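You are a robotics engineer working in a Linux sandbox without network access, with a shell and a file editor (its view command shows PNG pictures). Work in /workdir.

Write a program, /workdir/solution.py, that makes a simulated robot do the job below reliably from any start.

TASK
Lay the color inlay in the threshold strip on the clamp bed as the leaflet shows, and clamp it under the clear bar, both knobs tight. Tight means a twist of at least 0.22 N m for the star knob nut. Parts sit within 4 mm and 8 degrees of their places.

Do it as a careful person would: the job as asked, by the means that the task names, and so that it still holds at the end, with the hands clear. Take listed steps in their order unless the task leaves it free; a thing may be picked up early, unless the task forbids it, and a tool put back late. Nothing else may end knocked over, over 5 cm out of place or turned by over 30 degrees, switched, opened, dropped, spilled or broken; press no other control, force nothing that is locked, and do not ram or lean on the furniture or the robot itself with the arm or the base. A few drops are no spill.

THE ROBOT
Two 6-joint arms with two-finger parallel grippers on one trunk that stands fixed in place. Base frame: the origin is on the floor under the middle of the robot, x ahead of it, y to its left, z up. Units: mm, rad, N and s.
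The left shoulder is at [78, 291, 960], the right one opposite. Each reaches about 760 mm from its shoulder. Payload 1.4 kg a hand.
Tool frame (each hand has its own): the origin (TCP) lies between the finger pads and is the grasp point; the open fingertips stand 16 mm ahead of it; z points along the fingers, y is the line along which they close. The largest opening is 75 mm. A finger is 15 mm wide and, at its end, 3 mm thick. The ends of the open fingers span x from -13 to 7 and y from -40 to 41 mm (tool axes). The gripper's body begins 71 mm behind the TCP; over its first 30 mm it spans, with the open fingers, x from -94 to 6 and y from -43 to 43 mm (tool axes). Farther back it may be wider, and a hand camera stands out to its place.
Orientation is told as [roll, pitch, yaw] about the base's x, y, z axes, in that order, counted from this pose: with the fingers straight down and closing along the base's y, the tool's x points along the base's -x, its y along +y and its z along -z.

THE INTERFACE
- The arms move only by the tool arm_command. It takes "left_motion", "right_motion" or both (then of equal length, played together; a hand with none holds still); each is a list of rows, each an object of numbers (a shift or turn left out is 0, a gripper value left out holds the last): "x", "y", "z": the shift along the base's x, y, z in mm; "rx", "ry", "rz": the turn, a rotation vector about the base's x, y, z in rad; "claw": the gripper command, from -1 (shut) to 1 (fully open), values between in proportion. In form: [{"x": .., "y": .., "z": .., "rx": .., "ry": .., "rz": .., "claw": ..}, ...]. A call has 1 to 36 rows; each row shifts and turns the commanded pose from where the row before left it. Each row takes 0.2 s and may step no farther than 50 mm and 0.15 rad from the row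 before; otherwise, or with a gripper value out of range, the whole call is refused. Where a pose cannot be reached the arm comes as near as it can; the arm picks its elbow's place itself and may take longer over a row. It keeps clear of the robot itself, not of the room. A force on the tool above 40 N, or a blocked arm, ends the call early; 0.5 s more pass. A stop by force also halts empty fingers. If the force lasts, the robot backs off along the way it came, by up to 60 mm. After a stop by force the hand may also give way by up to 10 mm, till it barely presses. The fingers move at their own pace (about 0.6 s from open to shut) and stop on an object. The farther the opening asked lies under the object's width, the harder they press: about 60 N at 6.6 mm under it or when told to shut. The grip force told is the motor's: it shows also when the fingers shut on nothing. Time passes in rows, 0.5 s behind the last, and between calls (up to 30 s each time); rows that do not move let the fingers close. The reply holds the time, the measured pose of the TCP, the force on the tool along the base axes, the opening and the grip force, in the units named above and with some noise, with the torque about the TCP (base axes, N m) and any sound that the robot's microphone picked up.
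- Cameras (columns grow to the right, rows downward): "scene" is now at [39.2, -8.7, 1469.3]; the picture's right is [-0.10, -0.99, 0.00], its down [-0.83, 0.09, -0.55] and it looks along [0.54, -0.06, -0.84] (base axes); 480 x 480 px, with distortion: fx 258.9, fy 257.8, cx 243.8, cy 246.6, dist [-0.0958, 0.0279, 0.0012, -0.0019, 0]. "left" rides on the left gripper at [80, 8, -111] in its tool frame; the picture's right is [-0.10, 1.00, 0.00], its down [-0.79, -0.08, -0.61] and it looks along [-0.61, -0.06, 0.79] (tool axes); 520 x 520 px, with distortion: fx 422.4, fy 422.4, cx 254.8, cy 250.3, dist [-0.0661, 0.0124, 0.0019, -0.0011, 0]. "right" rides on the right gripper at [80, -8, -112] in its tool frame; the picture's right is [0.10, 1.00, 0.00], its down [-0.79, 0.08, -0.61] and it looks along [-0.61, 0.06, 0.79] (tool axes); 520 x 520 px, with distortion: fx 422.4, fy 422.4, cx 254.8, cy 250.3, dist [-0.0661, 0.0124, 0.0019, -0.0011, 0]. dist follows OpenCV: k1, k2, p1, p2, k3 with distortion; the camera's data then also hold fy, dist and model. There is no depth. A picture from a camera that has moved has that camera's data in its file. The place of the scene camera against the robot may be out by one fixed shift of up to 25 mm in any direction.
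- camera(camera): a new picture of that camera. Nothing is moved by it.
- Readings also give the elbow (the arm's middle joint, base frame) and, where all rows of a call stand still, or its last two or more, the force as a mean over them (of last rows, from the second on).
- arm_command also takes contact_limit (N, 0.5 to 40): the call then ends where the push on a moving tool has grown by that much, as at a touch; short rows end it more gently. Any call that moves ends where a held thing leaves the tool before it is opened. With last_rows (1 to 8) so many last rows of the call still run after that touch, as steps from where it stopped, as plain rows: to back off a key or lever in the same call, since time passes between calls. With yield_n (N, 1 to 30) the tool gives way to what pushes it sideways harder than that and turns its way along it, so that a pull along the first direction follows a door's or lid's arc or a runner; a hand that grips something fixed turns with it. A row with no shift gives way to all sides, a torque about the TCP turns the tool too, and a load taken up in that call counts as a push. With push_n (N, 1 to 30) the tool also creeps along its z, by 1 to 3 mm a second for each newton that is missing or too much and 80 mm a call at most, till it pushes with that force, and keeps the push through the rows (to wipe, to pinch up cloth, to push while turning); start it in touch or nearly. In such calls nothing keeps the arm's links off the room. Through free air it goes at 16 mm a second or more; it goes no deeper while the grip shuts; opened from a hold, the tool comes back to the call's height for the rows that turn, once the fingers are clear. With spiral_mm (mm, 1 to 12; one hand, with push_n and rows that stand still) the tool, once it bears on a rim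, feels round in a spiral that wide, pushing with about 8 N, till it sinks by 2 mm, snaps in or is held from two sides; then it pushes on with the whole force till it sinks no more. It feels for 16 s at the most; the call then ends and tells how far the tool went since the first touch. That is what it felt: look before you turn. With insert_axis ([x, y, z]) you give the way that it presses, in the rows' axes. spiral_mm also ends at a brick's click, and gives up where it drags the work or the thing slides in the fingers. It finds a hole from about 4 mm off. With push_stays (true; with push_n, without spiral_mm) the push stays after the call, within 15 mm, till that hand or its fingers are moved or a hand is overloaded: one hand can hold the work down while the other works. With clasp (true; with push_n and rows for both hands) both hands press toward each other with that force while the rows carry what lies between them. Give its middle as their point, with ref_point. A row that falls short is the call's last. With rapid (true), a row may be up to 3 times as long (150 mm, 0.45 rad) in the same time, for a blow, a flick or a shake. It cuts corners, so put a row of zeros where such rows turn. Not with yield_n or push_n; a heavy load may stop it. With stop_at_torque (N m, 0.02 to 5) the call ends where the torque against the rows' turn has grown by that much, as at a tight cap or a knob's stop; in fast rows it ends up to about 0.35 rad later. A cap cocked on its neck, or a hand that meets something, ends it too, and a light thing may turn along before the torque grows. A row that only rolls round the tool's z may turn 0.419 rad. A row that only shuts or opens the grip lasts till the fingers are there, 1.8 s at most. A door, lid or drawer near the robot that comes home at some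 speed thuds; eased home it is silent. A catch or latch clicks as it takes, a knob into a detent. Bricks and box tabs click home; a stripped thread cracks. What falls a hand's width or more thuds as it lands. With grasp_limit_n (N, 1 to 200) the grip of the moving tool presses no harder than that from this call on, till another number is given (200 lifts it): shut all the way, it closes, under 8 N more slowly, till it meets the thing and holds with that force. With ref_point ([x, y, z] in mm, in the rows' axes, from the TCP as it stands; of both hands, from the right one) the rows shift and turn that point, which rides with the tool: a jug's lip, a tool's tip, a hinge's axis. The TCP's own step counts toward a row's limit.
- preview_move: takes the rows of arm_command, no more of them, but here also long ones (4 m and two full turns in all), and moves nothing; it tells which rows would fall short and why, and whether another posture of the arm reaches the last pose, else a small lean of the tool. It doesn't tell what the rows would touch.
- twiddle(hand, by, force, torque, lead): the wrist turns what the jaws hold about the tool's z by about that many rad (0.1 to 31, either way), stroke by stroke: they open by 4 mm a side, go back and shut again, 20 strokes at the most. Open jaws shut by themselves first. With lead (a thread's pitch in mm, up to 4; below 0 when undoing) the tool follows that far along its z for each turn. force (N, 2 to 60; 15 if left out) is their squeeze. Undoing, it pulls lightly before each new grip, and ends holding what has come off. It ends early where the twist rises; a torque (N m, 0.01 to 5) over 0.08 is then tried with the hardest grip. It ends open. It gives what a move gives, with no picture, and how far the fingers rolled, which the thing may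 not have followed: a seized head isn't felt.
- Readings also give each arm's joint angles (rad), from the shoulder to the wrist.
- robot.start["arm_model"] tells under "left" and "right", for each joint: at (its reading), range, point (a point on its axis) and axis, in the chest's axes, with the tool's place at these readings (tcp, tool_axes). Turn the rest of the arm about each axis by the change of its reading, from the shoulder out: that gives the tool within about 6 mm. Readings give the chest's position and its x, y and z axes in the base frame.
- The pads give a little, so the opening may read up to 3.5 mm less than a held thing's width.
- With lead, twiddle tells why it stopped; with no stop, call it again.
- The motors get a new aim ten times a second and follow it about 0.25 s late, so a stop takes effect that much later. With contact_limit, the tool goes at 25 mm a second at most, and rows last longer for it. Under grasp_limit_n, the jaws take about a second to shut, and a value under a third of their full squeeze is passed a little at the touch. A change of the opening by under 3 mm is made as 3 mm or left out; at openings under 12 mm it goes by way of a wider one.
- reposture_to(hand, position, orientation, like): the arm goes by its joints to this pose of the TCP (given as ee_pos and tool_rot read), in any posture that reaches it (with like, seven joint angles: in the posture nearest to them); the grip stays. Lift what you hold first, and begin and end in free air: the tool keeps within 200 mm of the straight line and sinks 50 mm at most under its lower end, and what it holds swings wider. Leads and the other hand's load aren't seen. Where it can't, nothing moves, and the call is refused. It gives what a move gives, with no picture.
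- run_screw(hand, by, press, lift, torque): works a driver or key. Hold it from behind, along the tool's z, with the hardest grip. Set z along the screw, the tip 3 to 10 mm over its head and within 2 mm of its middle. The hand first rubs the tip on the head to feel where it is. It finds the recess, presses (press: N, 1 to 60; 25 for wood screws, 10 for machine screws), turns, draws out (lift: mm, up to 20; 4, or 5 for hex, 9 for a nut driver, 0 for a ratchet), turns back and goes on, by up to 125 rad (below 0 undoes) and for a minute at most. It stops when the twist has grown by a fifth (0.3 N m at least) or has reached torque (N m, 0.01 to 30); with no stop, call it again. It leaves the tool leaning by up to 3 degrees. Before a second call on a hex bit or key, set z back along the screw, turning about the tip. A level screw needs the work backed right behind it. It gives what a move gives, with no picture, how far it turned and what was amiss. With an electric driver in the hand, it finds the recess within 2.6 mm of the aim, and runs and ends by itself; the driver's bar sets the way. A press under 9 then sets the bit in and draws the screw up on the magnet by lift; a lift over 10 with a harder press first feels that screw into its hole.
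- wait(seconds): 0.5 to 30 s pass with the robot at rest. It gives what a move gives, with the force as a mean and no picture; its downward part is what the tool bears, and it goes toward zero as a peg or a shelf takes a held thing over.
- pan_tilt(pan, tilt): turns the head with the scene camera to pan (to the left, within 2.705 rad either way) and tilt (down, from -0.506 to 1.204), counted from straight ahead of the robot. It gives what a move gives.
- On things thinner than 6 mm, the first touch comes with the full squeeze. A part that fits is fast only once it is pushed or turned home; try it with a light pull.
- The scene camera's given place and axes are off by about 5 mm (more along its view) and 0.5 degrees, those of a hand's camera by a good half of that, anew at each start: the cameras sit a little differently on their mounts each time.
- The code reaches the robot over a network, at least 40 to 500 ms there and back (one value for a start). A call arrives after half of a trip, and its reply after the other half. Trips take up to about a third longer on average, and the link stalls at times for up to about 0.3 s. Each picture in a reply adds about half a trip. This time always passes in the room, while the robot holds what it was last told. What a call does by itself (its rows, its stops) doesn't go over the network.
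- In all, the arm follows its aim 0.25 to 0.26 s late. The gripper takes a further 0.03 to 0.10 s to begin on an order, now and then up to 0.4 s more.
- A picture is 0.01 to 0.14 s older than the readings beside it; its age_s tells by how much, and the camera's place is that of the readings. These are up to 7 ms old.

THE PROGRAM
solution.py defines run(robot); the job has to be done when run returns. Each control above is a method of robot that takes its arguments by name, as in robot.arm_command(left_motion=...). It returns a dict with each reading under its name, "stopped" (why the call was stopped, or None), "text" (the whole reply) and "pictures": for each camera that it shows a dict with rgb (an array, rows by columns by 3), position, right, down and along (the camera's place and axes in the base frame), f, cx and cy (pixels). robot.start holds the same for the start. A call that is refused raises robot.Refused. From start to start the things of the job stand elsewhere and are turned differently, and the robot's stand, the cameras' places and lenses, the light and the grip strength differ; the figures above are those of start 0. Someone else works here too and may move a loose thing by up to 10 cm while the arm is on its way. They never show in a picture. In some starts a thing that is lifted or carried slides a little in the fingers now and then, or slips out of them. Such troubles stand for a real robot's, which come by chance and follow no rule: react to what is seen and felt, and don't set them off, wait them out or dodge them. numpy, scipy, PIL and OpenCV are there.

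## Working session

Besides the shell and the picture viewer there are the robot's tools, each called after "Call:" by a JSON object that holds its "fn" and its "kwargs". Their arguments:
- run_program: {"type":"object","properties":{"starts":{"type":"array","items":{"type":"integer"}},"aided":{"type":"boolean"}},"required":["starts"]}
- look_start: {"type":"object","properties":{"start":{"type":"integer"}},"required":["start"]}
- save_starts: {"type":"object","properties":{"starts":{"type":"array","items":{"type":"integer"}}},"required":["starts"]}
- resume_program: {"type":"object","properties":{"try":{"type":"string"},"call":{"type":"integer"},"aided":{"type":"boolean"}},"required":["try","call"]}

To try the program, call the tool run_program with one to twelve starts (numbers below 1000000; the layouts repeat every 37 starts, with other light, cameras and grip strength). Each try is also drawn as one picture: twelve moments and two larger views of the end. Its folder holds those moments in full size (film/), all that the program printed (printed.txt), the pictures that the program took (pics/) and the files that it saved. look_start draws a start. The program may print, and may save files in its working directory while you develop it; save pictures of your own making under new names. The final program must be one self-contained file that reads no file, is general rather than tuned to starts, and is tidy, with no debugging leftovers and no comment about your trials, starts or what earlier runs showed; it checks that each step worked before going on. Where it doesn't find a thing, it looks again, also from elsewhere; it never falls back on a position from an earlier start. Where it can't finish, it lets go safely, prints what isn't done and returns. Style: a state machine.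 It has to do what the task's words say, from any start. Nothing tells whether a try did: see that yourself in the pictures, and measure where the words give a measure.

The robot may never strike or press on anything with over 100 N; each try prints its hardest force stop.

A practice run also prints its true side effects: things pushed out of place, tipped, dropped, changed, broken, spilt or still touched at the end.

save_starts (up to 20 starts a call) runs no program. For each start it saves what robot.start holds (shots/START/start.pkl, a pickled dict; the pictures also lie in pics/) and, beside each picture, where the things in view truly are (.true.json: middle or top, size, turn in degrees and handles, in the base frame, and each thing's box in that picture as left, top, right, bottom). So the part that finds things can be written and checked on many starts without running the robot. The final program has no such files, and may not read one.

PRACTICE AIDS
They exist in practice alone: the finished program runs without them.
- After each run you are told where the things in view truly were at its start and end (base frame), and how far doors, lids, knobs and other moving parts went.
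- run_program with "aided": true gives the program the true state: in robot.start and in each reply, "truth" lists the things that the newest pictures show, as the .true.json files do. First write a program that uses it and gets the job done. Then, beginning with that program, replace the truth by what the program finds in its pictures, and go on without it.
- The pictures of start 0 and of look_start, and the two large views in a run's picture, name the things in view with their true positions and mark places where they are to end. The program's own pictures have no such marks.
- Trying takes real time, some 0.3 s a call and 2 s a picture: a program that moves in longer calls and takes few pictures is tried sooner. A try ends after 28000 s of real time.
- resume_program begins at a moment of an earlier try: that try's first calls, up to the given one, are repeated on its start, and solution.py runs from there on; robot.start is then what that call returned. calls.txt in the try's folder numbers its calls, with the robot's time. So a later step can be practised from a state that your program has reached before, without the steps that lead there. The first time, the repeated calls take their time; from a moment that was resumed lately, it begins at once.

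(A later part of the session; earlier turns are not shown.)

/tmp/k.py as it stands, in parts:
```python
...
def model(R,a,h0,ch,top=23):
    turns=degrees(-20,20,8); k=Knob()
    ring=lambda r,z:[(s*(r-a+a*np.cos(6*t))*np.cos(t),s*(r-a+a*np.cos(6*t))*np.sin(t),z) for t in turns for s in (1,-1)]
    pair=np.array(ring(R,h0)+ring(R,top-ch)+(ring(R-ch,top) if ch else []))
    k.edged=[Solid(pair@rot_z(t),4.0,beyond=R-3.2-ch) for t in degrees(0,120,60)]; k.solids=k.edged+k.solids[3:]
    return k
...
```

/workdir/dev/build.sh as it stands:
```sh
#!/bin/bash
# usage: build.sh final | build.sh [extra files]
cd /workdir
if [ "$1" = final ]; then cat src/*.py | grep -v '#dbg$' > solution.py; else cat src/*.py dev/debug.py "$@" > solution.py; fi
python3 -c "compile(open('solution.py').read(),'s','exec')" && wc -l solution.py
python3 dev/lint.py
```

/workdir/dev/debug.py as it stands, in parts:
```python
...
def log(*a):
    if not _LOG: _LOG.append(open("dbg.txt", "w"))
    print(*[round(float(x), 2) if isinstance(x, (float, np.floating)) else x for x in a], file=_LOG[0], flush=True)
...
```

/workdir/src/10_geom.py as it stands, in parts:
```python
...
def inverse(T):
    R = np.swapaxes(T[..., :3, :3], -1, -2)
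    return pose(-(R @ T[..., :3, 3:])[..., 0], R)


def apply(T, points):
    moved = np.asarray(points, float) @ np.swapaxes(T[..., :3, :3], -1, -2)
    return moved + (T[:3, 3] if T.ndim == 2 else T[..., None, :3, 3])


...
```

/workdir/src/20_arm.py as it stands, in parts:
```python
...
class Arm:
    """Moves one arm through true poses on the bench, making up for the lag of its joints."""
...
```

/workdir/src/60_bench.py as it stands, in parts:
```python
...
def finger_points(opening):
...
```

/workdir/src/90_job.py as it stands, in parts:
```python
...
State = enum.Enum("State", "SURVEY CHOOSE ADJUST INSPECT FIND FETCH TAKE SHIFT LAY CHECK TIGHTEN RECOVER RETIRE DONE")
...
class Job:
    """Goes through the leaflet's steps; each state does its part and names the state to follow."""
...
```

```bash
cd /workdir && cat src/60_bench.py
```

```text
# ----------------------------------------------------------------- the bench

PARKED = np.array([-0.85, 0.08, 1.65, 1.35, math.pi / 2, -0.5])
FIRST_LOOKS = [((0, -20, 10), 430, 0, 0.3), ((0, -100, 10), 260, -1.2, 0.2), ((0, -100, 10), 250, 1.6, 0.5),
               ((-130, -40, 0), 380, 0, 0), ((130, -70, 0), 380, 0, 0.3), ((-110, -330, 0), 380, 0, 0),
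               ((60, -330, 0), 380, 0, 0.1)]
SIGHT_LINE = unit([0.0, -0.28, 1.0])
TABLE_TOP = Solid(box(3000, 3000, -100, TABLE), 1e3)
LEAFLET = Solid([(x, y, z) for x, z in ((229, -60), (290, 280), (500, 280), (500, -60)) for y in (-330, 330)], 1e3)
TUB = Solid(np.add(box(240, 200, TABLE, 70), (175, 558, 0)), 1e3)
BED_SIDES = Solid(box(96, 344, -50, 50), 1e3)
STUD_ROOM = [Solid(np.add(box(12, 12, 0, STUD_TOP), (0, y, 0)), 1e3) for y in (STUD_PLACE, -STUD_PLACE)]
FIXED = [(solid, np.eye(4)) for solid in (TABLE_TOP, LEAFLET, TUB, BOARD, BED, *STUD_ROOM)]


def finger_points(opening):
    points = []
    for z in (FINGER_LENGTH, 12, 6, 0, -7, -15, -25, -36, -47, -54, -70):
        far = np.interp(z, (-54, -47, -36, 12.4, FINGER_LENGTH), (-93, -70, -52, -7.5, -6.5))
        thick = np.interp(z, (-54, -12, 13, FINGER_LENGTH), (25, 7.6, 3.3, 2.6))
        points += [(x, y, z) for x in np.linspace(far, FINGER_EDGE, int((FINGER_EDGE - far) / 9) + 2) for y in (0, thick)]
    return np.vstack(both_fingers(points, opening))


def hand_points(arm, opening):
    """Points on the hand's surface, in the tool frame."""
    body = np.stack(grid(np.linspace(-94, 6, 10), np.linspace(-43, 43, 9), [-71]), axis=1)
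    back = np.stack(grid([-95, -44, 7], [-43, 0, 43], [-95]), axis=1)
    wrist = np.stack(grid([-74, -44, -14], [-30, 0, 30], [-120, -145, -170, -200]), axis=1)
    camera = apply(arm.mount, np.stack(grid([-15, 0, 15], [-15, 0, 15], [2, -25]), axis=1))
    return np.vstack([finger_points(opening), body, back, wrist, camera, between((0, 0, -119), (60, 0, -119), (0, 0.5, 1))])


def clearance(poses, points, obstacles):
    """For each pose of a cloud of points, its least distance from the obstacles."""
    placed = [(apply(T, solid.corners), solid.planes @ inverse(T), solid.fillet) for solid, T in obstacles]

    def least_gaps(some):
        cloud, least = apply(some, points), np.full(len(some), 60.0)
        low, high = cloud.min(axis=(0, 1)) - 60, cloud.max(axis=(0, 1)) + 60
        for corners, planes, fillet in placed:
            if np.all(corners.max(axis=0) > low) and np.all(corners.min(axis=0) < high):
                gaps = (planes[:, :3] @ cloud.reshape(-1, 3).T + planes[:, 3:]).max(axis=0) - fillet
                least = np.minimum(least, gaps.reshape(len(some), -1).min(axis=1))
        return least

    return in_batches(least_gaps, poses, 2 + 30000 // len(points))


def drooping(in_hand, points):
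    """Points of a held thing, its longer end sunk as far as it may come to hang in a grip off its middle."""
    grip = inverse(in_hand)[0, 3]
    return points - np.outer(0.003 * np.maximum(grip * (grip - points[:, 0]), 0), UP)


def redness(colour):
    return np.log((colour[..., 0] + 4) / (colour[..., 1] + 4))


def warmth(colour):
    return np.log((colour[..., 0] + 4) / (colour[..., 2] + 4))


class Bench:
    """The board with its bed and loose things, as far as they are known, and the arms over it."""

    def __init__(self, robot):
        self.robot = robot
        self.arms = [Arm(robot, "left"), Arm(robot, "right")]
        self.things = [Thing(kind) for kind in (STRIP, *PIECES, *PIECES, BAR, KNOB, KNOB)]
        self.bed_redness, self.light = {}, {}

    def all_of(self, kind):
        return [thing for thing in self.things if thing.kind is kind]

    def inlaid(self):
        return [thing for thing in self.things if thing.laid and thing.kind in PIECES]

    def bodies(self, without=()):
        return [(solid, thing.T) for thing in self.things for solid in thing.kind.solids
                if thing.T is not None and thing not in without]

    def obstacles(self, without=()):
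        return FIXED + self.bodies(without)

    def fixture_outline(self, camera):
        least_red = self.bed_redness[camera]

        def bed(inside, outside):
            red = redness(inside)
            return logistic(15 * (red - least_red)) * logistic(20 * (red - redness(outside) - 0.12))

        def board(inside, outside):
            return logistic(25 * (warmth(inside) - warmth(outside) - 0.12)) * logistic(15 * (least_red - redness(inside)))

        def outline(view, eye, reach):
            parts = [(BED, bed, 1.5), (BOARD, board, 3.0)]
            if reach < 5 and np.linalg.norm(eye) < 450:
                parts += [(solid, None, 1.5) for solid in PINS + STUDS]
            covers = self.covers()
            for solid, likeness, margin in parts:
                points, tangents, out = edge_points(solid, eye)
                keep = view.is_free(view.project(points))
                others = [cover for cover in covers if cover[0] is not solid and (likeness or cover[0] is not BED)]
                keep[keep] = unhidden(points[keep], eye, others, margin, margin + 2)
                yield points[keep], tangents[keep], out[keep], likeness

        return outline

    def search_bed(self, view, camera, T, doubt):
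        """Finds the bed from afar as the red patch of the right shape."""
        red = redness(cv2.blur(view.image, (3, 3))) * (view.image[..., 0] > 60)
        found = []
        for least_red in (0.22, 0.28, 0.34, 0.40, 0.46, 0.52):
            for blob in blobs(view, red > least_red, 600)[:3]:
                start = T
                if camera == "scene":
                    start = pose(view.on_level([blob.middle], BOARD_HEIGHT)[0], T[:3, :3])
                rough, cost = blob.fit(BED.corners * 1.01, start, doubt)
                if cost < 60:
                    self.bed_redness[camera] = float(np.median(red[blob.mask > 0])) - 0.13
                    fit = fit_edges([view], rough, self.fixture_outline(camera), doubt, (6, 4, 2, 2), start)
                    found.append((fit.count, self.bed_redness[camera], fit))
        if not found or max(f[0] for f in found) < 80:
            return None
        _, self.bed_redness[camera], fit = max(found, key=lambda f: f[0])
        return fit

    def find_bed(self):
        """Places the robot against the bench with the head's camera."""
        for head in (None, (0.0, 0.95), (0.35, 0.9), (-0.35, 0.9), (0.0, 0.7)):
            if head:
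                self.robot.pan_tilt(pan=head[0], tilt=head[1])
            view = View(self.robot.camera(camera="scene")["pictures"]["scene"])
            record(view, "scene")  #dbg
            fit = self.search_bed(view, "scene", np.eye(4), spread(40, 40, 15, 0.012, 0.012, 0.15))
            if fit and fit.share > 0.65:
                log("bed", fit.T[:3, 3], np.degrees(heading(fit.T)), fit.share, fit.count, self.bed_redness)  #dbg
                place = pose([*fit.T[:2, 3], (fit.T[2, 3] + BOARD_HEIGHT) / 2], rot_z(heading(fit.T)))
                for arm in self.arms:
                    arm.model = Calibration(arm.side, inverse(place))
                return
        raise Setback("the clamp bed is not in sight")

    def survey(self):
        """Teaches each arm where it truly is, and finds the loose things."""
        for arm in self.arms:
            mount, share = find_mount(arm, self.robot.start["pictures"][arm.name])
            if share > 0.4:
                arm.mount = mount
            start = arm.q
            arm.sweep(lambda shares: between(start, PARKED, shares))
        self.find_bed()
        views = []
        for arm in self.arms:
            for (x, y, z), away, yaw, slant in FIRST_LOOKS:
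                view = self.look_at(arm, (x, y * arm.side, z), away, yaw * arm.side, slant)
                if view is not None:
                    self.notice(view)
                    views.append(view)
        for kind in (STRIP, BAR):
            self.all_of(kind)[0].T = match_slab([view for view in views if view.wood is not None], kind, self.covers())
        self.search(self.things, None, views, rounds=1)

    def look(self, arm):
        """A picture from the hand, its place pinned down by the bed and board where they show."""
        view = View(self.robot.camera(camera=arm.name)["pictures"][arm.name])
        arm.model.last_miss = np.eye(4)
        hide_fingers(view, arm)
        view.T = arm.tool @ arm.mount
        self.carry(arm)
        to_origin = np.eye(6)
        to_origin[:3, 3:] = np.cross(np.eye(3), arm.tool[:3, 3])
        doubt = 2 * to_origin @ arm.model.doubt(arm.q) @ to_origin.T
        if arm.name in self.bed_redness:
            fit = self.follow_bed(view, arm.name, doubt)
        else:
            fit = self.search_bed(view, arm.name, np.eye(4), doubt)
        view.pinned = fit is not None and fit.count >= 25 and fit.share > 0.55
        before = arm.tool  #dbg
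        if view.pinned:
            view.T = inverse(fit.T) @ view.T
            arm.model.learn(arm.q, view.T @ inverse(arm.mount), to_origin.T @ fit.information @ to_origin)
            self.carry(arm)
        self.weigh_light(view, arm.name)
        log("look", len(VIEWS), arm.name, fit and (round(fit.share, 2), fit.count), "at", arm.tool[:3, 3], "moved", show(offset(arm.tool, before)))  #dbg
        record(view, arm.name, arm)  #dbg
        return view

    def covers(self, without=()):
        return [(solid, np.eye(4)) for solid in (BED, *STUDS)] + self.bodies(without)

    def in_sight(self, view, points, without=()):
        seen = view.is_free(view.project(points))
        seen[seen] = unhidden(points[seen], view.T[:3, 3], self.covers(without), 2.0, 0.0)
        return seen

    def weigh_light(self, view, camera):
        """Takes the board's wood as the picture's measure of colour, or else that of the last picture."""
        pixels = view.project(BARE_WOOD[self.in_sight(view, BARE_WOOD)])
        if len(pixels) > 25:
            wood = view.sample(pixels[None])[0]
            self.light[camera] = (np.median(hues(wood), axis=0), np.percentile(hues(wood) @ TINT, 30),
                                  0.94 * np.percentile(wood[:, 0], 95))
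        view.wood, view.untinted, view.glare = self.light.get(camera, (None, 0.0, 255.0))

    def follow_bed(self, view, camera, doubt):
        """Finds the bed and the board near where the arm's model puts them."""
        point = view.on_level([(view.size[0] / 2, 150)], 0)[0]
        J = np.c_[np.eye(3), -np.cross(np.eye(3), point)]
        pixels = math.sqrt(np.trace(J @ doubt @ J.T)) * view.focal[0] / np.linalg.norm(point - view.T[:3, 3])
        fits = []
        for widen in (1, 2.5):
            reaches = narrowing(min(50, widen * max(10, 2 * pixels)))
            fits.append(fit_edges([view], np.eye(4), self.fixture_outline(camera), doubt * widen ** 2, reaches))
            if fits[0].share > 0.85:
                break
        return fits[-1] if fits[-1].share > fits[0].share + 0.04 else fits[0]

    @staticmethod
    def carry(arm):
        if arm.held:
            arm.held.T = arm.tool @ arm.in_hand

    def moving_points(self, arm, opening=None):
        points = hand_points(arm, arm.opening if opening is None else opening)
        if arm.held:
            surface = arm.held.kind.surface
            points = np.vstack([points, apply(arm.in_hand, surface), apply(arm.in_hand, drooping(arm.in_hand, surface))])
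        return points

    @staticmethod
    def hull(arm, margin):
        """An obstacle round the arm, from its hand to its shoulder."""
        points = [*apply(arm.tool, hand_points(arm, arm.opening)), apply(arm.model.base, shoulder(arm.side))]
        return Solid(points, 1e3, fillet=margin), np.eye(4)

    def travel(self, arm, T, opening=None, step=42.0):
        """Goes to T through free air, by the joints, lifting the shoulder as far as things require."""
        start, end = arm.aim, arm.joints(T)
        points, obstacles = self.moving_points(arm), self.obstacles([arm.held]) + [self.hull(self.other(arm), 10)]

        def joints(shares, lift):
            q = between(start, end + arm.lag.sag * bool(arm.held), logistic(9 * (shares - 0.5)) * 1.0225 - 0.01125 if lift else shares)
            q[:, 1] -= lift * np.sin(math.pi * shares) ** 0.7
            return q

        shares, ways = np.linspace(0, 1, 25), []
        for lift in (0, 0.06, 0.12, 0.2, 0.3, 0.45):
            room = clearance(arm.model.tool(joints(shares, lift)), points, obstacles)
            wanted = np.minimum(22, np.minimum(room[0] + 90 * shares, room[-1] + 90 * (1 - shares)) - 4)
            ways.append((min(0, (room - wanted).min()), -lift))
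            if ways[-1][0] == 0:
                break
        lift = -max(ways)[1]
        arm.sweep(lambda shares: joints(np.clip(shares, 0, 1), lift), step, opening)
        self.carry(arm)

    def park(self, arm):
        if abs(arm.q - PARKED).max() > 0.1:
            self.travel(arm, arm.model.tool(PARKED))

    def use(self, arm):
        """Clears the bench of the other arm."""
        self.park(self.other(arm))

    def other(self, arm):
        return self.arms[arm is self.arms[0]]

    def vantage(self, arm, point, away, yaw=None, slant=0.0, busy=None):
        """A pose from which the hand's camera has the point in sight, clear of a busy hand; or None."""
        yaws, leans, ranges = grid(degrees(-180, 170, 10), degrees(-45, 30, 7.5), away * np.array([1, 1.2, 1.45]))
        R = attitude(yaws, leans)
        sight = R @ arm.mount[:3, :3] @ SIGHT_LINE
        eyes = point - ranges[:, None] * sight
        poses = pose(eyes - R @ arm.mount[:3, 3], R)
        q, usable = arm.model.joints(poses)
        cost = 2 * abs(np.arccos(-sight[:, 2]) - slant) + 3 * (ranges / away - 1)
        cost += 0.25 * np.linalg.norm(q - arm.q, axis=1) if yaw is None else abs(wrap(yaws - yaw))
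        points, obstacles = self.moving_points(arm), self.obstacles([arm.held])
        if busy:
            hand = apply(busy.tool, hand_points(busy, busy.opening)[len(finger_points(0)):])
            usable &= ~Solid(hand, 1e3).hides(point, eyes, 15)
            cost += 1.5 * abs(sight @ np.cross(UP, busy.tool[:3, 1]))
            obstacles.append(self.hull(busy, 45))
        for some in np.array_split(np.argsort(cost + 1e3 * ~usable)[:usable.sum()], 1 + usable.sum() // 40):
            if len(some) and len(clear := some[clearance(poses[some], points, obstacles) > 25]):
                return poses[clear[0]]
        return None

    def look_at(self, arm, point, away, yaw=None, slant=0.0):
        T = self.vantage(arm, np.array(point, float), away, yaw, slant)
        if T is None:
            return None
        self.use(arm)
        self.travel(arm, T)
        return self.look(arm)

    def notice(self, view, wanted=None):
        """Brings the small loose parts up to date with a picture; the wanted one is measured anew."""
        if view.wood is None:
            return
        spots, eye = seeds(view), view.T[:3, 3]
        loose = [thing for thing in self.things if not thing.kind.long and not thing.laid
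                 and thing not in (arm.held for arm in self.arms)]

        def shows_at(thing, colour, pixel, within):
            body = [(solid, thing.T) for solid in thing.kind.solids]
            return thing.kind.colour == colour and not unhidden(view.on_level([pixel], TABLE), eye, body, within, 0.0)[0]

        def is_known(colour, pixel):
            return any(shows_at(thing, colour, pixel, 1) for thing in self.things if thing.T is not None)

        for thing in (thing for thing in loose if thing.T is not None):
            plain = unit(eye - thing.middle)[2] > 0.6 and self.shows_whole(view, thing.kind, thing.T, [thing])
            if thing is wanted or plain and not any(shows_at(thing, *spot, 15) for spot in spots):
                thing.forget()
        moved = [thing for thing in loose if thing.T is None and thing.last_place is not None]
        spots += [(thing.kind.colour, pixel) for thing in moved if view.is_free(pixel := view.project(thing.last_place + 5 * UP))]
        for on_board in (True, False):
            missing = [thing for thing in loose if thing.T is None]
            found = [self.identify(view, colour, pixel, on_board, alike) for colour, pixel in spots
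                     if (alike := [thing for thing in missing if thing.kind.colour == colour]) and not is_known(colour, pixel)
                     and self.in_sight(view, view.on_level([pixel], 6))[0] == on_board]
            for _, kind, T in sorted(filter(None, found), key=lambda match: -match[0]):
                middle, alike = apply(T, kind.middle), [thing for thing in missing if thing.T is None and thing.kind is kind]
                if alike and not is_known(kind.colour, view.project(middle)):
                    thing = min(alike, key=lambda thing: np.linalg.norm(thing.last_place - middle) if thing in moved else 150)
                    thing.T = T
                    log("  found", kind.name, _, thing.middle, np.degrees(heading(T)), np.degrees(tilt(T)))  #dbg

    def identify(self, view, colour, pixel, on_board, missing):
        """The worth, kind and pose of what shows at the pixel, or None. Only a thing that has been moved can be on the bed."""
        found = []
        by_bed = clearance(pose(view.on_level([pixel], 25)[0]), np.zeros((1, 3)), [(BED, np.eye(4))]) < 20
        for kind in (kind for kind in (*PIECES, KNOB) if kind.colour == colour):
            if on_board:
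                worth, share, T = match(view, kind, pixel)
                found.append((worth + 1.5, kind, T, worth > 5 and share > 0.62 and self.shows_whole(view, kind, T)))
            if by_bed and any(thing.kind is kind and thing.last_place is not None for thing in missing):
                relief = Relief([(BED, np.eye(4)), *self.bodies([thing for thing in self.things if not thing.laid])])
                worth, share, T = match_perched(view, kind, pixel, relief, self.covers())
                found.append((worth, kind, T, worth > 8 and share > 0.72 and self.shows_whole(view, kind, T, self.things)))
        *best, sure = max(found, key=lambda match: match[0], default=[False])
        return best if sure else None

    def shows_whole(self, view, kind, T, without=()):
        near = np.linalg.norm(T[:3, 3] - view.T[:3, 3]) < 500
        return near and self.in_sight(view, apply(T, kind.surface), without).mean() > 0.9

    def search(self, things, near=None, views=(), rounds=3):
        """Looks over the bench, outward from near and from ever other sides, till the things are found."""
        views = list(views)
        if near is not None and near[2] > BED_TOP:
            for away, yaw, slant in ((230, 0.0, 0.2), (210, 1.2, 0.5), (210, -1.2, 0.5)):
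                if any(thing.T is None and not thing.kind.long for thing in things):
                    if view := self.look_at(self.nearest_arm(near), (*near[:2], BED_TOP + 15), away, yaw, slant):
                        self.notice(view)
        xs, ys = grid(np.arange(-200, 221, 30), np.arange(-480, 481, 30))
        cells = np.c_[xs, ys, 0 * xs + 3.0]
        left_out = [(TUB, np.eye(4))] + [(BED, np.eye(4))] * (near is None)
        cells = cells[clearance(pose(cells), np.zeros((1, 3)), left_out) > 12]
        surround = np.array([(0, 0, 0), (22, 0, 0), (-22, 0, 0), (0, 22, 0), (0, -22, 0)])
        order = np.hypot(*((cells - (near if near is not None else (-20, 0, 0)))[:, :2] * (1, 0.6)).T)
        for away, slant, turn in ((400, 0.15, 0.0), (300, 0.45, 0.9), (260, 0.2, -0.9))[:rounds]:
            unseen, counted = np.ones(len(cells), bool), len(views) if turn else 0
            while True:
                for view in views[counted:]:
                    free = view.is_free(view.project(cells[:, None] + surround)).all(axis=1)
                    unseen &= ~(free & (np.linalg.norm(cells - view.T[:3, 3], axis=1) < 1.2 * away))
                if len(views) > counted:
                    for thing in things:
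                        if thing.T is None and thing.kind.long:
                            thing.T = match_slab([v for v in views[-8:] if v.wood is not None], thing.kind, self.covers())
                counted = len(views)
                if all(thing.T is not None for thing in things):
                    return
                if not unseen.any():
                    break
                first = np.argmin(order + 1e4 * ~unseen)
                group = unseen & (np.linalg.norm(cells - cells[first], axis=1) < 0.3 * away)
                unseen[first] = False
                point = cells[group].mean(axis=0)
                arm = self.nearest_arm(point)
                view = self.look_at(arm, point, away, turn * arm.side, slant)
                if view is not None:
                    self.notice(view)
                    views.append(view)

    def nearest_arm(self, point):
        return min(self.arms, key=lambda arm: np.linalg.norm(apply(arm.model.base, shoulder(arm.side)) - point))
```

```bash
cd /workdir && grep -n -E "bar|LEAFLET" runs/040_start44/dbg.txt | head -30 | cut -c1-200; ls runs/040_start44/pics | tail -12; cat dev/sheet.py | head -30
```

```text
31:slab bar 1.71 1.75 [159. -66.]
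1616:STATE FIND ('bar', 0) call 775 t=1734 cpu=177 rss=642
1617:STATE FETCH ('bar', 0) call 775 t=1734 cpu=177 rss=642
1635:STATE FIND ('bar', 0) call 793 t=1780 cpu=179 rss=642
1637:slab bar 1.12 1.44 [228. -78.]
1639:STATE FETCH ('bar', 0) call 795 t=1784 cpu=180 rss=642
1642:STATE TAKE ('bar', 0) call 795 t=1784 cpu=182 rss=642
1644:STATE RECOVER ('bar', 0) call 795 t=1784 cpu=184 rss=642
1645:STATE CHOOSE ('bar', 0) call 797 t=1791 cpu=184 rss=642
1646:STATE FIND ('bar', 0) call 797 t=1791 cpu=184 rss=642
1648:STATE FETCH ('bar', 0) call 798 t=1791 cpu=184 rss=642
1651:STATE TAKE ('bar', 0) call 798 t=1791 cpu=186 rss=642
1653:STATE RECOVER ('bar', 0) call 798 t=1791 cpu=188 rss=642
1654:STATE CHOOSE ('bar', 0) call 800 t=1798 cpu=188 rss=642
1655:STATE FIND ('bar', 0) call 800 t=1798 cpu=188 rss=642
1657:STATE FETCH ('bar', 0) call 801 t=1798 cpu=188 rss=642
1660:STATE TAKE ('bar', 0) call 801 t=1798 cpu=191 rss=642
1662:STATE RECOVER ('bar', 0) call 801 t=1798 cpu=192 rss=642
1663:STATE CHOOSE ('bar', 0) call 803 t=1804 cpu=193 rss=642
1664:STATE FIND ('bar', 0) call 803 t=1804 cpu=193 rss=642
1666:STATE FETCH ('bar', 0) call 804 t=1804 cpu=193 rss=642
1669:STATE TAKE ('bar', 0) call 804 t=1804 cpu=195 rss=642
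1671:STATE RECOVER ('bar', 0) call 804 t=1804 cpu=197 rss=642
1672:STATE CHOOSE ('bar', 0) call 806 t=1811 cpu=197 rss=642
1673:STATE FIND ('bar', 0) call 806 t=1811 cpu=197 rss=642
1675:STATE FETCH ('bar', 0) call 807 t=1811 cpu=197 rss=642
1678:STATE TAKE ('bar', 0) call 807 t=1811 cpu=199 rss=642
1680:STATE RECOVER ('bar', 0) call 807 t=1811 cpu=201 rss=642
1681:STATE CHOOSE ('bar', 0) call 809 t=1818 cpu=201 rss=642
1682:STATE FIND ('bar', 0) call 809 t=1818 cpu=201 rss=642
862_scene.json
862_scene.png
865_scene.json
865_scene.png
868_scene.json
868_scene.png
871_scene.json
871_scene.png
874_scene.json
874_scene.png
877_scene.json
877_scene.png
exec(open('/workdir/dev/lib.py').read())
V=loadviews(sys.argv[1]); idx=eval(sys.argv[2]) if len(sys.argv)>2 else range(len(V)); ims=[]
for i in idx:
    v=V[i]; im=canvas(v)
    if v.name!='scene':
        if len(sys.argv)<4:
            for s in [BED,BOARD,*STUDS]: draw(im,v,s,np.eye(4))
        im=im[:380][::-1,::-1].copy()
    else: im=cv2.copyMakeBorder(im[50:430],0,0,20,20,0)
    cv2.putText(im,f'{i} {v.name}',(5,370),0,.6,(255,0,0),2); ims.append(im)
tile(ims,3)
```

```bash
cd /workdir && sed -n 1610,1645p runs/040_start44/dbg.txt | cut -c1-220
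```

```text
  lies 1.0 41 ratio 0.9 slide 0.52
  lies 1.0 42 ratio 0.78 slide 0.26
  lies 0.95 40 ratio 0.93 slide 0.13
  lies 0.95 40 ratio 0.83 slide 0.44
  lies 0.98 41 ratio 0.78 slide 2.36
STATE CHOOSE None call 775 t=1734 cpu=177 rss=642
STATE FIND ('bar', 0) call 775 t=1734 cpu=177 rss=642
STATE FETCH ('bar', 0) call 775 t=1734 cpu=177 rss=642
clasp inf
tow 9.31 right y-90 l0 r55 [ 195.6 -136.9   10.1] y-90 l0 r40 [ 152.9 -136.9   24. ]
look 140 right (1.0, 10) at [ 146.2 -132.7   49.8] moved [0. 0. 0. 0. 0. 0.]
  way 2 1.0 119 0.93 [160.9 -66.7  -4.2] 9.38
     move [-1.1  1.2  0.7  0.3 -0.   0.2] sag [ -1.2   8.2 -15.7  10.8   1.2   0.5] [1.1 7.6 2.7 3.  3.8 2.3]
     move [-0.3  0.4 -0.8 -0.1  0.  -0. ] sag [ -1.9   7.9 -16.4  11.5   0.2   0.4] [1.1 7.6 2.7 3.  3.5 2.3]
     press [-1.5  0.4 -1.1 -0.1  0.6  0.1]
     press [-0.2 -0.5 -2.7 -0.   0.1 -0.1]
     press [-0.7 -1.3 -3.8 -0.1  0.1 -0.1]
     press [-1.  -1.8 -5.  -0.1  0.4 -0.3]
     press [-1.9 -3.2 -6.6 -0.4  0.6 -0.4]
     press [-1.6 -3.8 -7.1 -0.7  0.9 -0.4]
     press [ -6.7  -7.6 -12.2  -0.9   2.2  -1.1]
     press [-12.1  -6.9 -21.1  -1.    3.4  -0.6]
     press [-13.3  -6.1 -22.7  -1.1   3.6  -0.2]
  towed [-13.3  -6.1 -22.7  -1.1   3.6  -0.2] []
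     move [-1.8  0.4 -2.8  0.   0.  -0. ] sag [ -1.9  14.5 -38.9  26.7  -0.1  -1.1] [1.1 7.1 2.9 3.2 3.5 2.3]
STATE FIND ('bar', 0) call 793 t=1780 cpu=179 rss=642
look 141 right (0.98, 190) at [-49.  -64.3 192.8] moved [ 0.9  0.5  0.6  0.  -0.1  0. ]
slab bar 1.12 1.44 [228. -78.]
  way 1 0.93 221 0.03 [249.7 -83.1 -12. ] 0.03
STATE FETCH ('bar', 0) call 795 t=1784 cpu=180 rss=642
clasp inf
tow inf
STATE TAKE ('bar', 0) call 795 t=1784 cpu=182 rss=642
SETBACK no finger reaches there
STATE RECOVER ('bar', 0) call 795 t=1784 cpu=184 rss=642
STATE CHOOSE ('bar', 0) call 797 t=1791 cpu=184 rss=642
```

```bash
cd /workdir && cat dev/debug.py | head -80; ls dev; grep -h -E "^tow|towed|^clasp" runs/03[0-9]_start7/dbg.txt | head -40
```

```text
import pickle, time as _time
VIEWS = []
_LOG = []
np.set_printoptions(precision=1, suppress=True, linewidth=200)
def log(*a):
    if not _LOG: _LOG.append(open("dbg.txt", "w"))
    print(*[round(float(x), 2) if isinstance(x, (float, np.floating)) else x for x in a], file=_LOG[0], flush=True)
def show(x):
    return np.r_[x[:3], np.degrees(x[3:])]
def record(view, name, arm=None):
    d = dict(name=name, rgb=view.image.astype(np.uint8), T=view.T.copy(), told=view.told, focal=view.focal, centre=view.centre, dist=view.dist, free=np.packbits(view.free))
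    if arm is not None:
        d.update(tool=arm.tool, mount=arm.mount, opening=arm.opening, q=arm.q, base=arm.model.base, pinned=view.pinned)
    view.index = len(VIEWS)
    VIEWS.append(None)
    with open("views.pkl", "ab") as f: pickle.dump(d, f)
TAG=['']
def trace(arm, r):
    if not hasattr(arm,'aim'): return
    n=arm.name
    d=dict(name=n, tag=TAG[0], call=_N[0], aim=arm.aim, q=arm.q, j=np.delete(r[n+'_joint angles'],2), sag=arm.lag.sag, drag=arm.lag.drag, friction=arm.lag.friction, F=np.array(r[n+'_wrist_force']), M=arm.moment, opening=arm.opening, tool=arm.tool, text=r['text'] if TAG[0] else '')
    with open("trace.pkl","ab") as f: pickle.dump(d,f)
def describe(T):
    y=T[:3,1]; yaw=np.arctan2(-y[0],y[1]); roll=np.arcsin(y[2]); z=(rot_z(yaw)@rot_x(roll)).T@T[:3,2]
    return 'y%d l%d r%d'%tuple(np.rint(np.degrees([yaw,np.arctan2(-z[0],-z[2]),roll])))

_N=[0,0.0]
import resource
def CALLS(): return "call %d t=%d" % tuple(_N) + " cpu=%d rss=%d" % (_time.process_time(), resource.getrusage(resource.RUSAGE_SELF).ru_maxrss/1024)
class Counted:
    def __init__(self, robot): self._r=robot; self.start=robot.start; self.Refused=robot.Refused
    def __getattr__(self, name):
        def f(**k):
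            r=getattr(self._r,name)(**k); _N[0]+=1; _N[1]=r.get("t",_N[1])
            if r.get("sound") or "sound" in r["text"].lower() and "none" not in r["text"].lower().split("sound")[1][:12]: log("   SOUND", r["text"].lower().split("sound")[1][:90].replace("\n"," | "))
            odd=[l for l in r["text"].split("\n") if l and not l.startswith(("t:","left_","right_","chest","head","left joints","right joints","stops so far","stopped in"))]
            if odd and name=="arm_command": log("   TEXT",odd)
            if r.get("stopped"): log("   STOPPED", r["stopped"])
            return r
        return f
def run(robot):
    Job(Counted(robot)).run()

def snapshot(job, state):
    if state.name not in ("CHOOSE","LAY","TAKE","FETCH","RECOVER","FIND","TIGHTEN"): return
    b=job.bench; ix=lambda t: None if t is None else b.things.index(t)
    d=dict(state=state.name, inspected=job.inspected, red=b.bed_redness, light=b.light, things=[{k:v for k,v in t.__dict__.items() if k!="kind"} for t in b.things],
           done=[(STEPS.index(s),ix(t)) for s,t in job.done.items()], step=job.step and STEPS.index(job.step), thing=ix(job.thing), arm=job.arm and job.arm.name,
           arms=[dict(model=a.model.__dict__, lag=a.lag.__dict__, held=ix(a.held), own={k:v for k,v in a.__dict__.items() if k not in("robot","model","lag","held")}) for a in b.arms])
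    with open("snaps.pkl","ab") as f: pickle.dump((_N[0],d),f)
def restore(robot, blob):
    import base64, zlib
    n,d=pickle.loads(zlib.decompress(base64.b64decode(blob))); _N[0]=n
    robot=Counted(robot); st=dict(robot.start); st["pictures"]={k:robot._r.camera(camera=k)["pictures"][k] for k in ("left","right")}; robot.start=st; _N[0]+=2
    job=Job(robot); b=job.bench; b.bed_redness,b.light=d["red"],d.get("light") or {k:(w,w@TINT-0.02,240.) for k,w in d["wood"].items()}
    for t,x in zip(b.things,d["things"]): t.__dict__.update(x)
    for a,x in zip(b.arms,d["arms"]):
        a.model.__dict__.update(x["model"]); a.lag.__dict__.update(x["lag"]); a.__dict__.update(x["own"]); a.held=None if x["held"] is None else b.things[x["held"]]
        if a.name==d["arm"]: job.arm=a
    job.surveyed=True; job.inspected=d.get("inspected",True)
    job.done={STEPS[s]:b.things[t] for s,t in d["done"]}
    for s,t in job.done.items():
        if s.kind is STRIP: t.T=pose(t.T[:3,3],rot_z(heading(t.T)))
        if s.kind in PIECES: t.seat=s.kind.seats[s.place]; t.T=job.worker.strip.T@t.in_strip
    if d["step"] is not None:
        job.step=STEPS[d["step"]]; job.thing=b.things[d["thing"]]; job.planner=Planner(b,job.thing,job.worker.place_of(*job.step))
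    return job, State[d["state"]]
PEEK=[False]
def peek(bench, arm):
    if not PEEK[0]: return
    r=bench.robot.camera(camera=arm.name); v=View(r["pictures"][arm.name]); v.T=arm.tool@arm.mount; v.pinned=False; record(v,arm.name,arm)
    log("  peek",len(VIEWS)-1,[(t["centre"],t["yaw"],t["tilt"]) for t in r.get("truth",[]) if "bar" in t["name"]])
_snap.py
armfit.py
barmc.py
barreach.py
base.py
bedfit.py
bedgeo.py
build.sh
bundle.py
cam.py
checks.py
clreach.py
col2.py
col3.py
crop.py
debug.py
det1.py
det2.py
dims.py
ed.py
fake.py
fingerfit.py
fric.py
fric2.py
handview.py
heldset.py
kin.py
kin2.py
laystat.py
lib.py
lint.py
plan1.py
replay.py
sheet.py
snap.py
stiff.py
t_checks.py
t_clasp.py
t_droop.py
t_first.py
t_fric.py
t_hand.py
t_held.py
t_held2.py
t_knob.py
t_knob2.py
t_knob3.py
t_lash.py
t_lean.py
t_noise.py
t_perch.py
t_perch2.py
t_perch3.py
t_perch4.py
t_rad.py
t_seat.py
t_seat2.py
t_side.py
t_stiff.py
t_survey.py
x_drop.py
x_seat.py
clasp inf
tow 9.13 right y-90 l0 r55 [ 195.6 -137.    10.3] y-90 l0 r40 [ 152.7 -137.    24. ]
  towed [ -3.8  -5.7 -11.1  -0.7   1.3  -0.5]
clasp inf
tow 12.62 right y-90 l0 r60 [177.4 -24.    8.6] y-90 l0 r45 [129. -24.  23.]
  towed [ -2.9  -7.8 -10.6  -0.7   1.   -0.6]
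clasp inf
tow 13.92 right y-90 l0 r50 [168.3 -32.1   5.6] y-90 l0 r45 [129.  -32.1  23. ]
  towed [ -4.8  -8.2 -10.6  -0.8   1.5  -0.6]
clasp inf
tow 14.29 right y-90 l0 r50 [168.4 -29.9   5.6] y-90 l0 r45 [129.  -29.9  23. ]
clasp 3.6 [-123.2    0.     3.2] 12.0 ['y0 l0 r-48', 'y180 l0 r40']
clasp inf
tow 9.1 right y-90 l0 r55 [ 195.5 -137.1   10.4] y-90 l0 r40 [ 152.6 -137.1   24. ]
  towed [ -4.1  -5.4 -11.5  -0.5   1.5  -0.7]
clasp 5.19 [-124.8    0.     7.8] 28.12 ['y0 l0 r-60', 'y180 l0 r42']
tow 12.93 right y-90 l0 r65 [184.2 -25.7  10.7] y-90 l0 r45 [129.  -25.7  23. ]
  towed [ -3.   -5.2 -13.2  -0.8   1.2  -0.4]
clasp 4.39 [-124.4    0.     6.6] 24.01 ['y0 l0 r-53', 'y180 l0 r40']
tow 2.41 right y-90 l0 r35 [ 142.5 -248.9    8. ] y-90 l0 r40 [ 146.1 -172.     7.1]
clasp 4.4 [-124.4    0.     6.6] 24.01 ['y0 l0 r-53', 'y180 l0 r40']
tow 2.39 right y-90 l0 r35 [ 142.5 -248.9    8. ] y-90 l0 r40 [ 146.1 -172.1    7.1]
clasp 4.38 [-124.4    0.     6.6] 24.01 ['y0 l0 r-53', 'y180 l0 r40']
tow 2.39 right y-90 l0 r35 [ 142.6 -248.8    8. ] y-90 l0 r40 [ 146.1 -172.     7.1]
clasp 4.4 [-124.4    0.     6.6] 24.01 ['y0 l0 r-53', 'y180 l0 r40']
tow 2.38 right y-90 l0 r35 [ 142.5 -248.9    8. ] y-90 l0 r40 [ 146.1 -172.1    7.1]
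clasp 4.39 [-124.4    0.     6.6] 24.01 ['y0 l0 r-53', 'y180 l0 r40']
tow 2.39 right y-90 l0 r35 [ 142.6 -249.     8. ] y-90 l0 r40 [ 146.1 -172.1    7.1]
clasp 4.39 [-124.4    0.     6.6] 24.01 ['y0 l0 r-53', 'y180 l0 r40']
tow 2.37 right y-90 l0 r35 [ 142.4 -248.8    8. ] y-90 l0 r40 [ 146.  -172.     7.1]
clasp 4.4 [-124.4    0.     6.6] 24.01 ['y0 l0 r-53', 'y180 l0 r40']
```

```bash
cd /workdir && cat dev/snap.py && cat > dev/x_watch.py <<'EOF'

# practice only: logs the bar's true place after each press, and ends after a few states
_press=Arm.press
def _watched(self,T,force=(0,0,0),step=3.0):
    e=_press(self,T,force,step)
    r=self.robot.camera(camera="scene"); base=inverse(self.model.base)[:3,3]
    tips=apply(self.tool,finger_points(0.0)); 
    log("       WATCH tip",tips[tips[:,2].argmin()],[(t["centre"],t["yaw"],t["tilt"]) for t in r.get("truth",[]) if t["name"].startswith("clear")])
    return e
Arm.press=_watched
_take=Job.take
def _end(self): return State.RETIRE
Job.take=_end
EOF
python3 dev/snap.py 040_start44 775 && dev/build.sh dev/_snap.py dev/x_watch.py && sed -n 772,797p runs/040_start44/calls.txt | cut -c1-200
```

```text
# usage: snap.py RUN CALL -> dev/_snap.py (SNAP blob + run that resumes the job); without CALL lists snapshots
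import pickle,sys,zlib,base64
S=[]
with open('/workdir/runs/'+sys.argv[1]+'/snaps.pkl','rb') as f:
    while True:
        try: S.append(pickle.load(f))
        except EOFError: break
if len(sys.argv)<3: print([(n,d['state'],d['step']) for n,d in S])
else:
    s=[x for x in S if x[0]==int(sys.argv[2])][0]
    open('/workdir/dev/_snap.py','w').write('\nSNAP=%r\ndef run(robot):\n    job,state=restore(robot,SNAP); job.run(state)\n'%base64.b64encode(zlib.compress(pickle.dumps(s))))
2903 solution.py
unknown attribute model __dict__ 2872
unknown attribute lag __dict__ 2872
unknown attribute model __dict__ 2863
unknown attribute lag __dict__ 2863
772 1722.7 s camera
773 1729.1 s arm_command
774 1734.2 s arm_command
775 1734.4 s camera
776 1745.9 s arm_command
777 1746.8 s arm_command
778 1747.0 s camera
779 1750.9 s arm_command
780 1752.0 s arm_command
781 1755.7 s arm_command
782 1757.2 s arm_command
783 1762.1 s arm_command
784 1763.8 s arm_command
785 1765.5 s arm_command
786 1767.2 s arm_command
787 1768.9 s arm_command
788 1770.7 s arm_command
789 1772.4 s arm_command
790 1774.1 s arm_command
791 1775.8 s arm_command
792 1777.1 s arm_command
793 1780.0 s arm_command
794 1784.3 s arm_command
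795 1784.5 s camera
796 1790.4 s arm_command
797 1791.5 s arm_command
```

Call:
{"fn": "resume_program", "kwargs": {"try": "040_start44", "call": 775, "aided": true}}

```text
start 44: the program ran to its end; ended at 2172 s after 232 calls; force stops 0; side effects: none; picture: runs/041_start44/film.png
truly, at the start (base frame, mm): grooved threshold strip middle [402.0, -93.0, 758.0], turned -90.0 degrees; blue inlay piece middle [562.0, 280.0, 758.0], turned -82.0 degrees; blue inlay piece middle [580.0, -313.0, 758.0], turned -89.0 degrees; brown inlay piece middle [375.0, -295.0, 752.0], turned -105.0 degrees; brown inlay piece middle [545.0, -248.0, 758.0], turned 173.0 degrees; green inlay piece middle [403.0, -352.0, 758.0], turned 98.0 degrees; green inlay piece middle [472.0, 206.0, 758.0], turned 55.0 degrees; pink inlay piece middle [419.0, 371.0, 758.0], turned -177.0 degrees; pink inlay piece middle [472.0, 269.0, 758.0], turned 112.0 degrees; black inlay piece middle [567.0, 390.0, 753.0], turned -4.0 degrees; black inlay piece middle [649.0, -291.0, 758.0], turned -127.0 degrees; clear pressure bar middle [729.0, -85.0, 754.0], turned -77.0 degrees; star knob nut middle [617.0, 303.0, 763.0], turned -93.0 degrees; star knob nut middle [579.0, -389.0, 763.0], turned 59.0 degrees
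truly, at the end (base frame, mm): grooved threshold strip middle [566.0, -19.0, 778.0], turned -90.0 degrees; blue inlay piece middle [566.0, -8.0, 787.0], turned 90.0 degrees; blue inlay piece middle [566.0, -32.0, 787.0], turned 90.0 degrees; brown inlay piece middle [567.0, -56.0, 787.0], turned -90.0 degrees; brown inlay piece middle [566.0, 18.0, 787.0], turned 90.0 degrees; green inlay piece middle [567.0, -80.0, 787.0], turned -90.0 degrees; green inlay piece middle [566.0, 42.0, 787.0], turned 90.0 degrees; pink inlay piece middle [567.0, -104.0, 787.0], turned -90.0 degrees; pink inlay piece middle [566.0, 65.0, 787.0], turned -90.0 degrees; black inlay piece middle [566.0, 86.0, 787.0], turned 90.0 degrees; black inlay piece middle [567.0, -125.0, 787.0], turned -90.0 degrees; clear pressure bar middle [748.0, -89.0, 746.0], turned -100.0 degrees; star knob nut middle [617.0, 303.0, 763.0], turned -93.0 degrees; star knob nut middle [578.0, -389.0, 763.0], turned 59.0 degrees
Not done: laying a bar, laying a knob, laying a knob, tightening the knobs (None).
```

```bash
cd /workdir && grep -v "^     move" runs/041_start44/dbg.txt | cut -c1-200 | head -130
```

```text
STATE CHOOSE None call 777 t=0 cpu=1 rss=104
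STATE FIND ('bar', 0) call 777 t=0 cpu=1 rss=104
STATE FETCH ('bar', 0) call 777 t=0 cpu=1 rss=104
clasp inf
tow 9.31 right y-90 l0 r55 [ 195.6 -136.9   10.1] y-90 l0 r40 [ 152.9 -136.9   24. ]
look 0 right (0.91, 10) at [ 146.  -131.5   50.6] moved [0. 0. 0. 0. 0. 0.]
  way 2 1.0 120 0.61 [161.7 -67.1  -4.2] 9.07
     press [-0.3 -0.8 -1.8 -0.3  0.4 -0.1]
       WATCH tip [ 206.9 -133.6   -4.4] [([731.0, -85.0, 754.0], -77.0, 11)]
     press [-0.5 -1.5 -2.9  0.   0.3 -0.1]
       WATCH tip [ 201.1 -146.5   -3.9] [([728.0, -86.0, 754.0], -79.0, 9)]
     press [-1.2 -2.3 -4.2 -0.3  0.4 -0.2]
       WATCH tip [ 194.8 -134.7   -3.9] [([724.0, -86.0, 754.0], -80.0, 10)]
     press [-1.8 -3.  -6.1 -0.3  0.6 -0.5]
       WATCH tip [ 188.4 -135.2   -4.3] [([721.0, -86.0, 754.0], -81.0, 11)]
     press [-0.3 -3.5 -6.3 -0.3  0.6 -0.6]
       WATCH tip [ 184.3 -135.5   -3.1] [([719.0, -86.0, 754.0], -82.0, 12)]
     press [-0.8 -4.7 -7.8 -0.4  0.7 -0.7]
       WATCH tip [ 178.1 -136.5   -3.1] [([715.0, -87.0, 755.0], -84.0, 14)]
     press [-1.6 -5.3 -9.7 -0.5  0.8 -0.6]
       WATCH tip [ 171.5 -136.9   -3.6] [([712.0, -87.0, 755.0], -85.0, 17)]
     press [-11.6  -6.5 -21.1  -1.    3.5  -0.7]
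       WATCH tip [ 155.1 -138.1  -13.9] [([784.0, -97.0, 746.0], -107.0, 0)]
     press [-11.6  -6.  -21.4  -1.1   3.4  -0.4]
       WATCH tip [ 149.4 -137.3  -12.7] [([784.0, -97.0, 746.0], -107.0, 0)]
  towed [-11.6  -6.  -21.4  -1.1   3.4  -0.4] []
STATE FIND ('bar', 0) call 803 t=1781 cpu=4 rss=172
look 1 right (0.99, 189) at [-49.1 -63.5 192.8] moved [ 0.3  0.9  0.6  0.1 -0.2  0.1]
slab bar 1.28 1.31 [201. -78.]
  way 1 0.95 229 0.04 [220.2 -77.7 -11.9] 0.05
STATE FETCH ('bar', 0) call 805 t=1785 cpu=5 rss=183
clasp inf
tow 17.29 right y-90 l0 r55 [ 198.1 -200.9    8.8] y-90 l0 r45 [ 169.  -200.9   11. ]
look 2 right (1.0, 10) at [ 149.2 -196.6   49.6] moved [0. 0. 0. 0. 0. 0.]
  way 1 0.98 65 0.35 [217.3 -77.  -12.1] 0.08
     press [-2.1 -1.  -3.1 -0.4  0.7  0.1]
       WATCH tip [ 205.4 -195.3   -6.7] [([784.0, -96.0, 746.0], -107.0, 0)]
     press [-0.7 -1.5 -3.2 -0.2  0.  -0. ]
       WATCH tip [ 201.2 -195.8   -6.5] [([782.0, -97.0, 746.0], -108.0, 0)]
     press [-1.5 -1.3 -2.9  0.   0.1 -0.1]
       WATCH tip [ 194.7 -208.2   -6.1] [([779.0, -97.0, 746.0], -109.0, 0)]
     press [-0.5 -1.  -2.8 -0.   0.1 -0.1]
       WATCH tip [ 190.1 -195.6   -5.9] [([776.0, -98.0, 746.0], -110.0, 0)]
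     press [ 0.8 -0.8 -2.3  0.1 -0.3 -0.1]
       WATCH tip [ 185.7 -208.    -5.2] [([774.0, -98.0, 746.0], -110.0, 0)]
     press [ 2.4 -1.9 -0.6 -0.1 -0.6 -0.3]
       WATCH tip [ 181.7 -196.9   -3.4] [([773.0, -97.0, 746.0], -109.0, 0)]
  towed [ 2.4 -1.9 -0.6 -0.1 -0.6 -0.3] []
STATE FIND ('bar', 0) call 825 t=1823 cpu=8 rss=183
look 3 right (1.0, 137) at [-19.6 -94.6 193.1] moved [-0.2  0.7  0.2  0.  -0.1  0.1]
slab bar 1.44 1.27 [195. -75.]
  way 1 0.93 223 0.04 [208.6 -78.8 -11.9] 0.04
  way 2 0.89 226 3.67 [201.  -75.4  -5.5] 2.75
STATE FETCH ('bar', 0) call 827 t=1827 cpu=8 rss=183
clasp inf
tow 16.49 right y-90 l0 r50 [ 182.9 -201.6    9.9] y-90 l0 r45 [ 169.  -201.6   11. ]
look 4 right (1.0, 19) at [ 137.4 -198.2   53.9] moved [0. 0. 0. 0. 0. 0.]
  way 1 1.0 62 1.13 [205.7 -78.1 -12.1] 0.07
  way 2 0.2 14 1.11 [211.7 -73.3  -6.1] 4.37
     press [-1.5 -0.7 -4.4 -0.3  0.4 -0.1]
       WATCH tip [ 189.8 -195.7   -7.7] [([773.0, -97.0, 746.0], -109.0, 0)]
     press [ 1.2 -0.5 -3.2 -0.  -0.6 -0.4]
       WATCH tip [ 186.6 -195.9   -6.1] [([772.0, -96.0, 746.0], -109.0, 0)]
     press [ 2.3 -0.9 -1.1 -0.4 -1.  -0.3]
       WATCH tip [ 181.7 -196.7   -3.8] [([770.0, -95.0, 746.0], -108.0, 0)]
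  towed [ 2.3 -0.9 -1.1 -0.4 -1.  -0.3] []
STATE FIND ('bar', 0) call 840 t=1857 cpu=11 rss=183
look 5 right (1.0, 139) at [-21.  -94.8 191.7] moved [ 0.   0.3  0.3  0.  -0.1  0. ]
slab bar 1.46 1.27 [192. -75.]
  way 2 0.89 226 3.81 [198.5 -73.6  -5.8] 2.72
STATE FETCH ('bar', 0) call 842 t=1861 cpu=12 rss=183
clasp inf
tow 14.69 right y-90 l0 r45 [ 174.  -196.4   17.8] y-90 l0 r35 [ 131.2 -196.4   24.9]
look 6 right (1.0, 22) at [ 132.1 -192.6   67.1] moved [0. 0. 0. 0. 0. 0.]
  way 2 0.67 42 0.08 [199.  -68.2  -5.5] 4.93
     press [-2.6 -0.8 -6.5 -0.3  1.1 -0. ]
       WATCH tip [ 181.8 -185.8   -2.5] [([771.0, -95.0, 746.0], -108.0, 0)]
     press [-3.2 -0.8 -7.2 -0.   0.9 -0.1]
       WATCH tip [ 174.7 -186.6   -2.4] [([770.0, -95.0, 746.0], -108.0, 0)]
     press [-2.9 -0.6 -7.8 -0.3  0.9  0. ]
       WATCH tip [ 168.5 -187.1   -2.2] [([770.0, -95.0, 746.0], -108.0, 0)]
     press [-3.3 -0.7 -8.2 -0.1  0.9 -0.1]
       WATCH tip [ 161.5 -188.    -1.9] [([770.0, -95.0, 746.0], -108.0, 0)]
     press [-3.7 -1.  -9.1 -0.1  1.3  0. ]
       WATCH tip [ 154.5 -189.1   -2.1] [([769.0, -95.0, 746.0], -108.0, 0)]
     press [-2.7 -0.6 -9.9 -0.1  1.  -0.2]
       WATCH tip [ 149.  -189.5   -2.1] [([769.0, -95.0, 746.0], -108.0, 0)]
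     press [ -3.9  -0.7 -11.1  -0.2   1.4  -0.1]
       WATCH tip [ 141.2 -190.4   -2.6] [([769.0, -95.0, 746.0], -108.0, 0)]
     press [ -3.   -0.6 -13.1  -0.2   1.4  -0.1]
       WATCH tip [ 135.5 -191.1   -3.8] [([769.0, -95.0, 746.0], -108.0, 0)]
  towed [ -3.   -0.6 -13.1  -0.2   1.4  -0.1] []
STATE FIND ('bar', 0) call 866 t=1903 cpu=15 rss=183
look 7 right (0.99, 167) at [-33.3 -64.3 191.2] moved [-0.   0.5  0.2  0.  -0.1  0.1]
slab bar 1.41 1.27 [189. -75.]
  way 2 0.88 224 4.42 [196.8 -72.1  -5.8] 2.45
STATE FETCH ('bar', 0) call 868 t=1907 cpu=15 rss=183
clasp inf
tow 14.68 right y-90 l0 r45 [ 173.7 -195.    17.7] y-90 l0 r35 [ 131.2 -195.    24.9]
look 8 right (1.0, 24) at [ 130.7 -191.5   63.6] moved [0. 0. 0. 0. 0. 0.]
  way 2 0.68 44 0.81 [197.7 -67.7  -5.7] 5.51
     press [-4.2 -0.8 -6.3 -0.3  1.1  0.3]
       WATCH tip [ 180.2 -185.3   -2.6] [([770.0, -95.0, 746.0], -108.0, 0)]
     press [-3.  -0.6 -6.9 -0.2  0.7  0.1]
       WATCH tip [ 175.  -185.8   -2.3] [([769.0, -95.0, 746.0], -108.0, 0)]
     press [-3.8 -0.2 -7.6 -0.2  0.9 -0. ]
       WATCH tip [ 167.7 -186.1   -2.2] [([769.0, -95.0, 746.0], -108.0, 0)]
     press [-3.4 -0.  -8.  -0.2  0.9 -0. ]
       WATCH tip [ 161.5 -186.5   -1.9] [([768.0, -95.0, 746.0], -108.0, 0)]
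     press [-3.9 -0.  -8.8 -0.1  0.8  0.1]
       WATCH tip [ 154.4 -187.1   -1.9] [([768.0, -95.0, 746.0], -108.0, 0)]
     press [-4.7 -0.7 -9.5 -0.1  1.5  0.1]
       WATCH tip [ 146.9 -188.4   -1.9] [([768.0, -95.0, 746.0], -108.0, 0)]
     press [ -8.   -0.6 -13.7  -0.2   2.   -0.1]
       WATCH tip [ 136.9 -189.    -5.3] [([768.0, -95.0, 746.0], -108.0, 0)]
     press [ -4.6  -0.3 -10.9  -0.4   1.   -0. ]
       WATCH tip [ 134.  -189.4   -1.6] [([768.0, -95.0, 746.0], -108.0, 0)]
  towed [ -4.6  -0.3 -10.9  -0.4   1.   -0. ] []
STATE FIND ('bar', 0) call 892 t=1948 cpu=18 rss=183
look 9 right (0.99, 171) at [-34.4 -63.9 189.6] moved [ 0.1  0.3  0.2  0.  -0.1  0. ]
slab bar 1.4 1.31 [189. -75.]
  way 1 0.94 222 0.03 [203.4 -75.8 -11.9] 0.05
  way 2 0.89 226 4.53 [195.3 -71.2  -5.3] 2.56
STATE FETCH ('bar', 0) call 894 t=1953 cpu=18 rss=183
clasp inf
tow 16.48 right y-90 l0 r50 [ 181.9 -199.     9.9] y-90 l0 r45 [ 169. -199.   11.]
look 10 right (1.0, 19) at [ 136.6 -194.8   53.5] moved [0. 0. 0. 0. 0. 0.]
  way 1 1.0 62 1.13 [200.6 -75.4 -12.1] 0.06
  way 2 0.15 11 1.0 [205.7 -69.5  -6. ] 4.83
     press [-1.9 -1.  -4.3 -0.1  0.6 -0.2]
```

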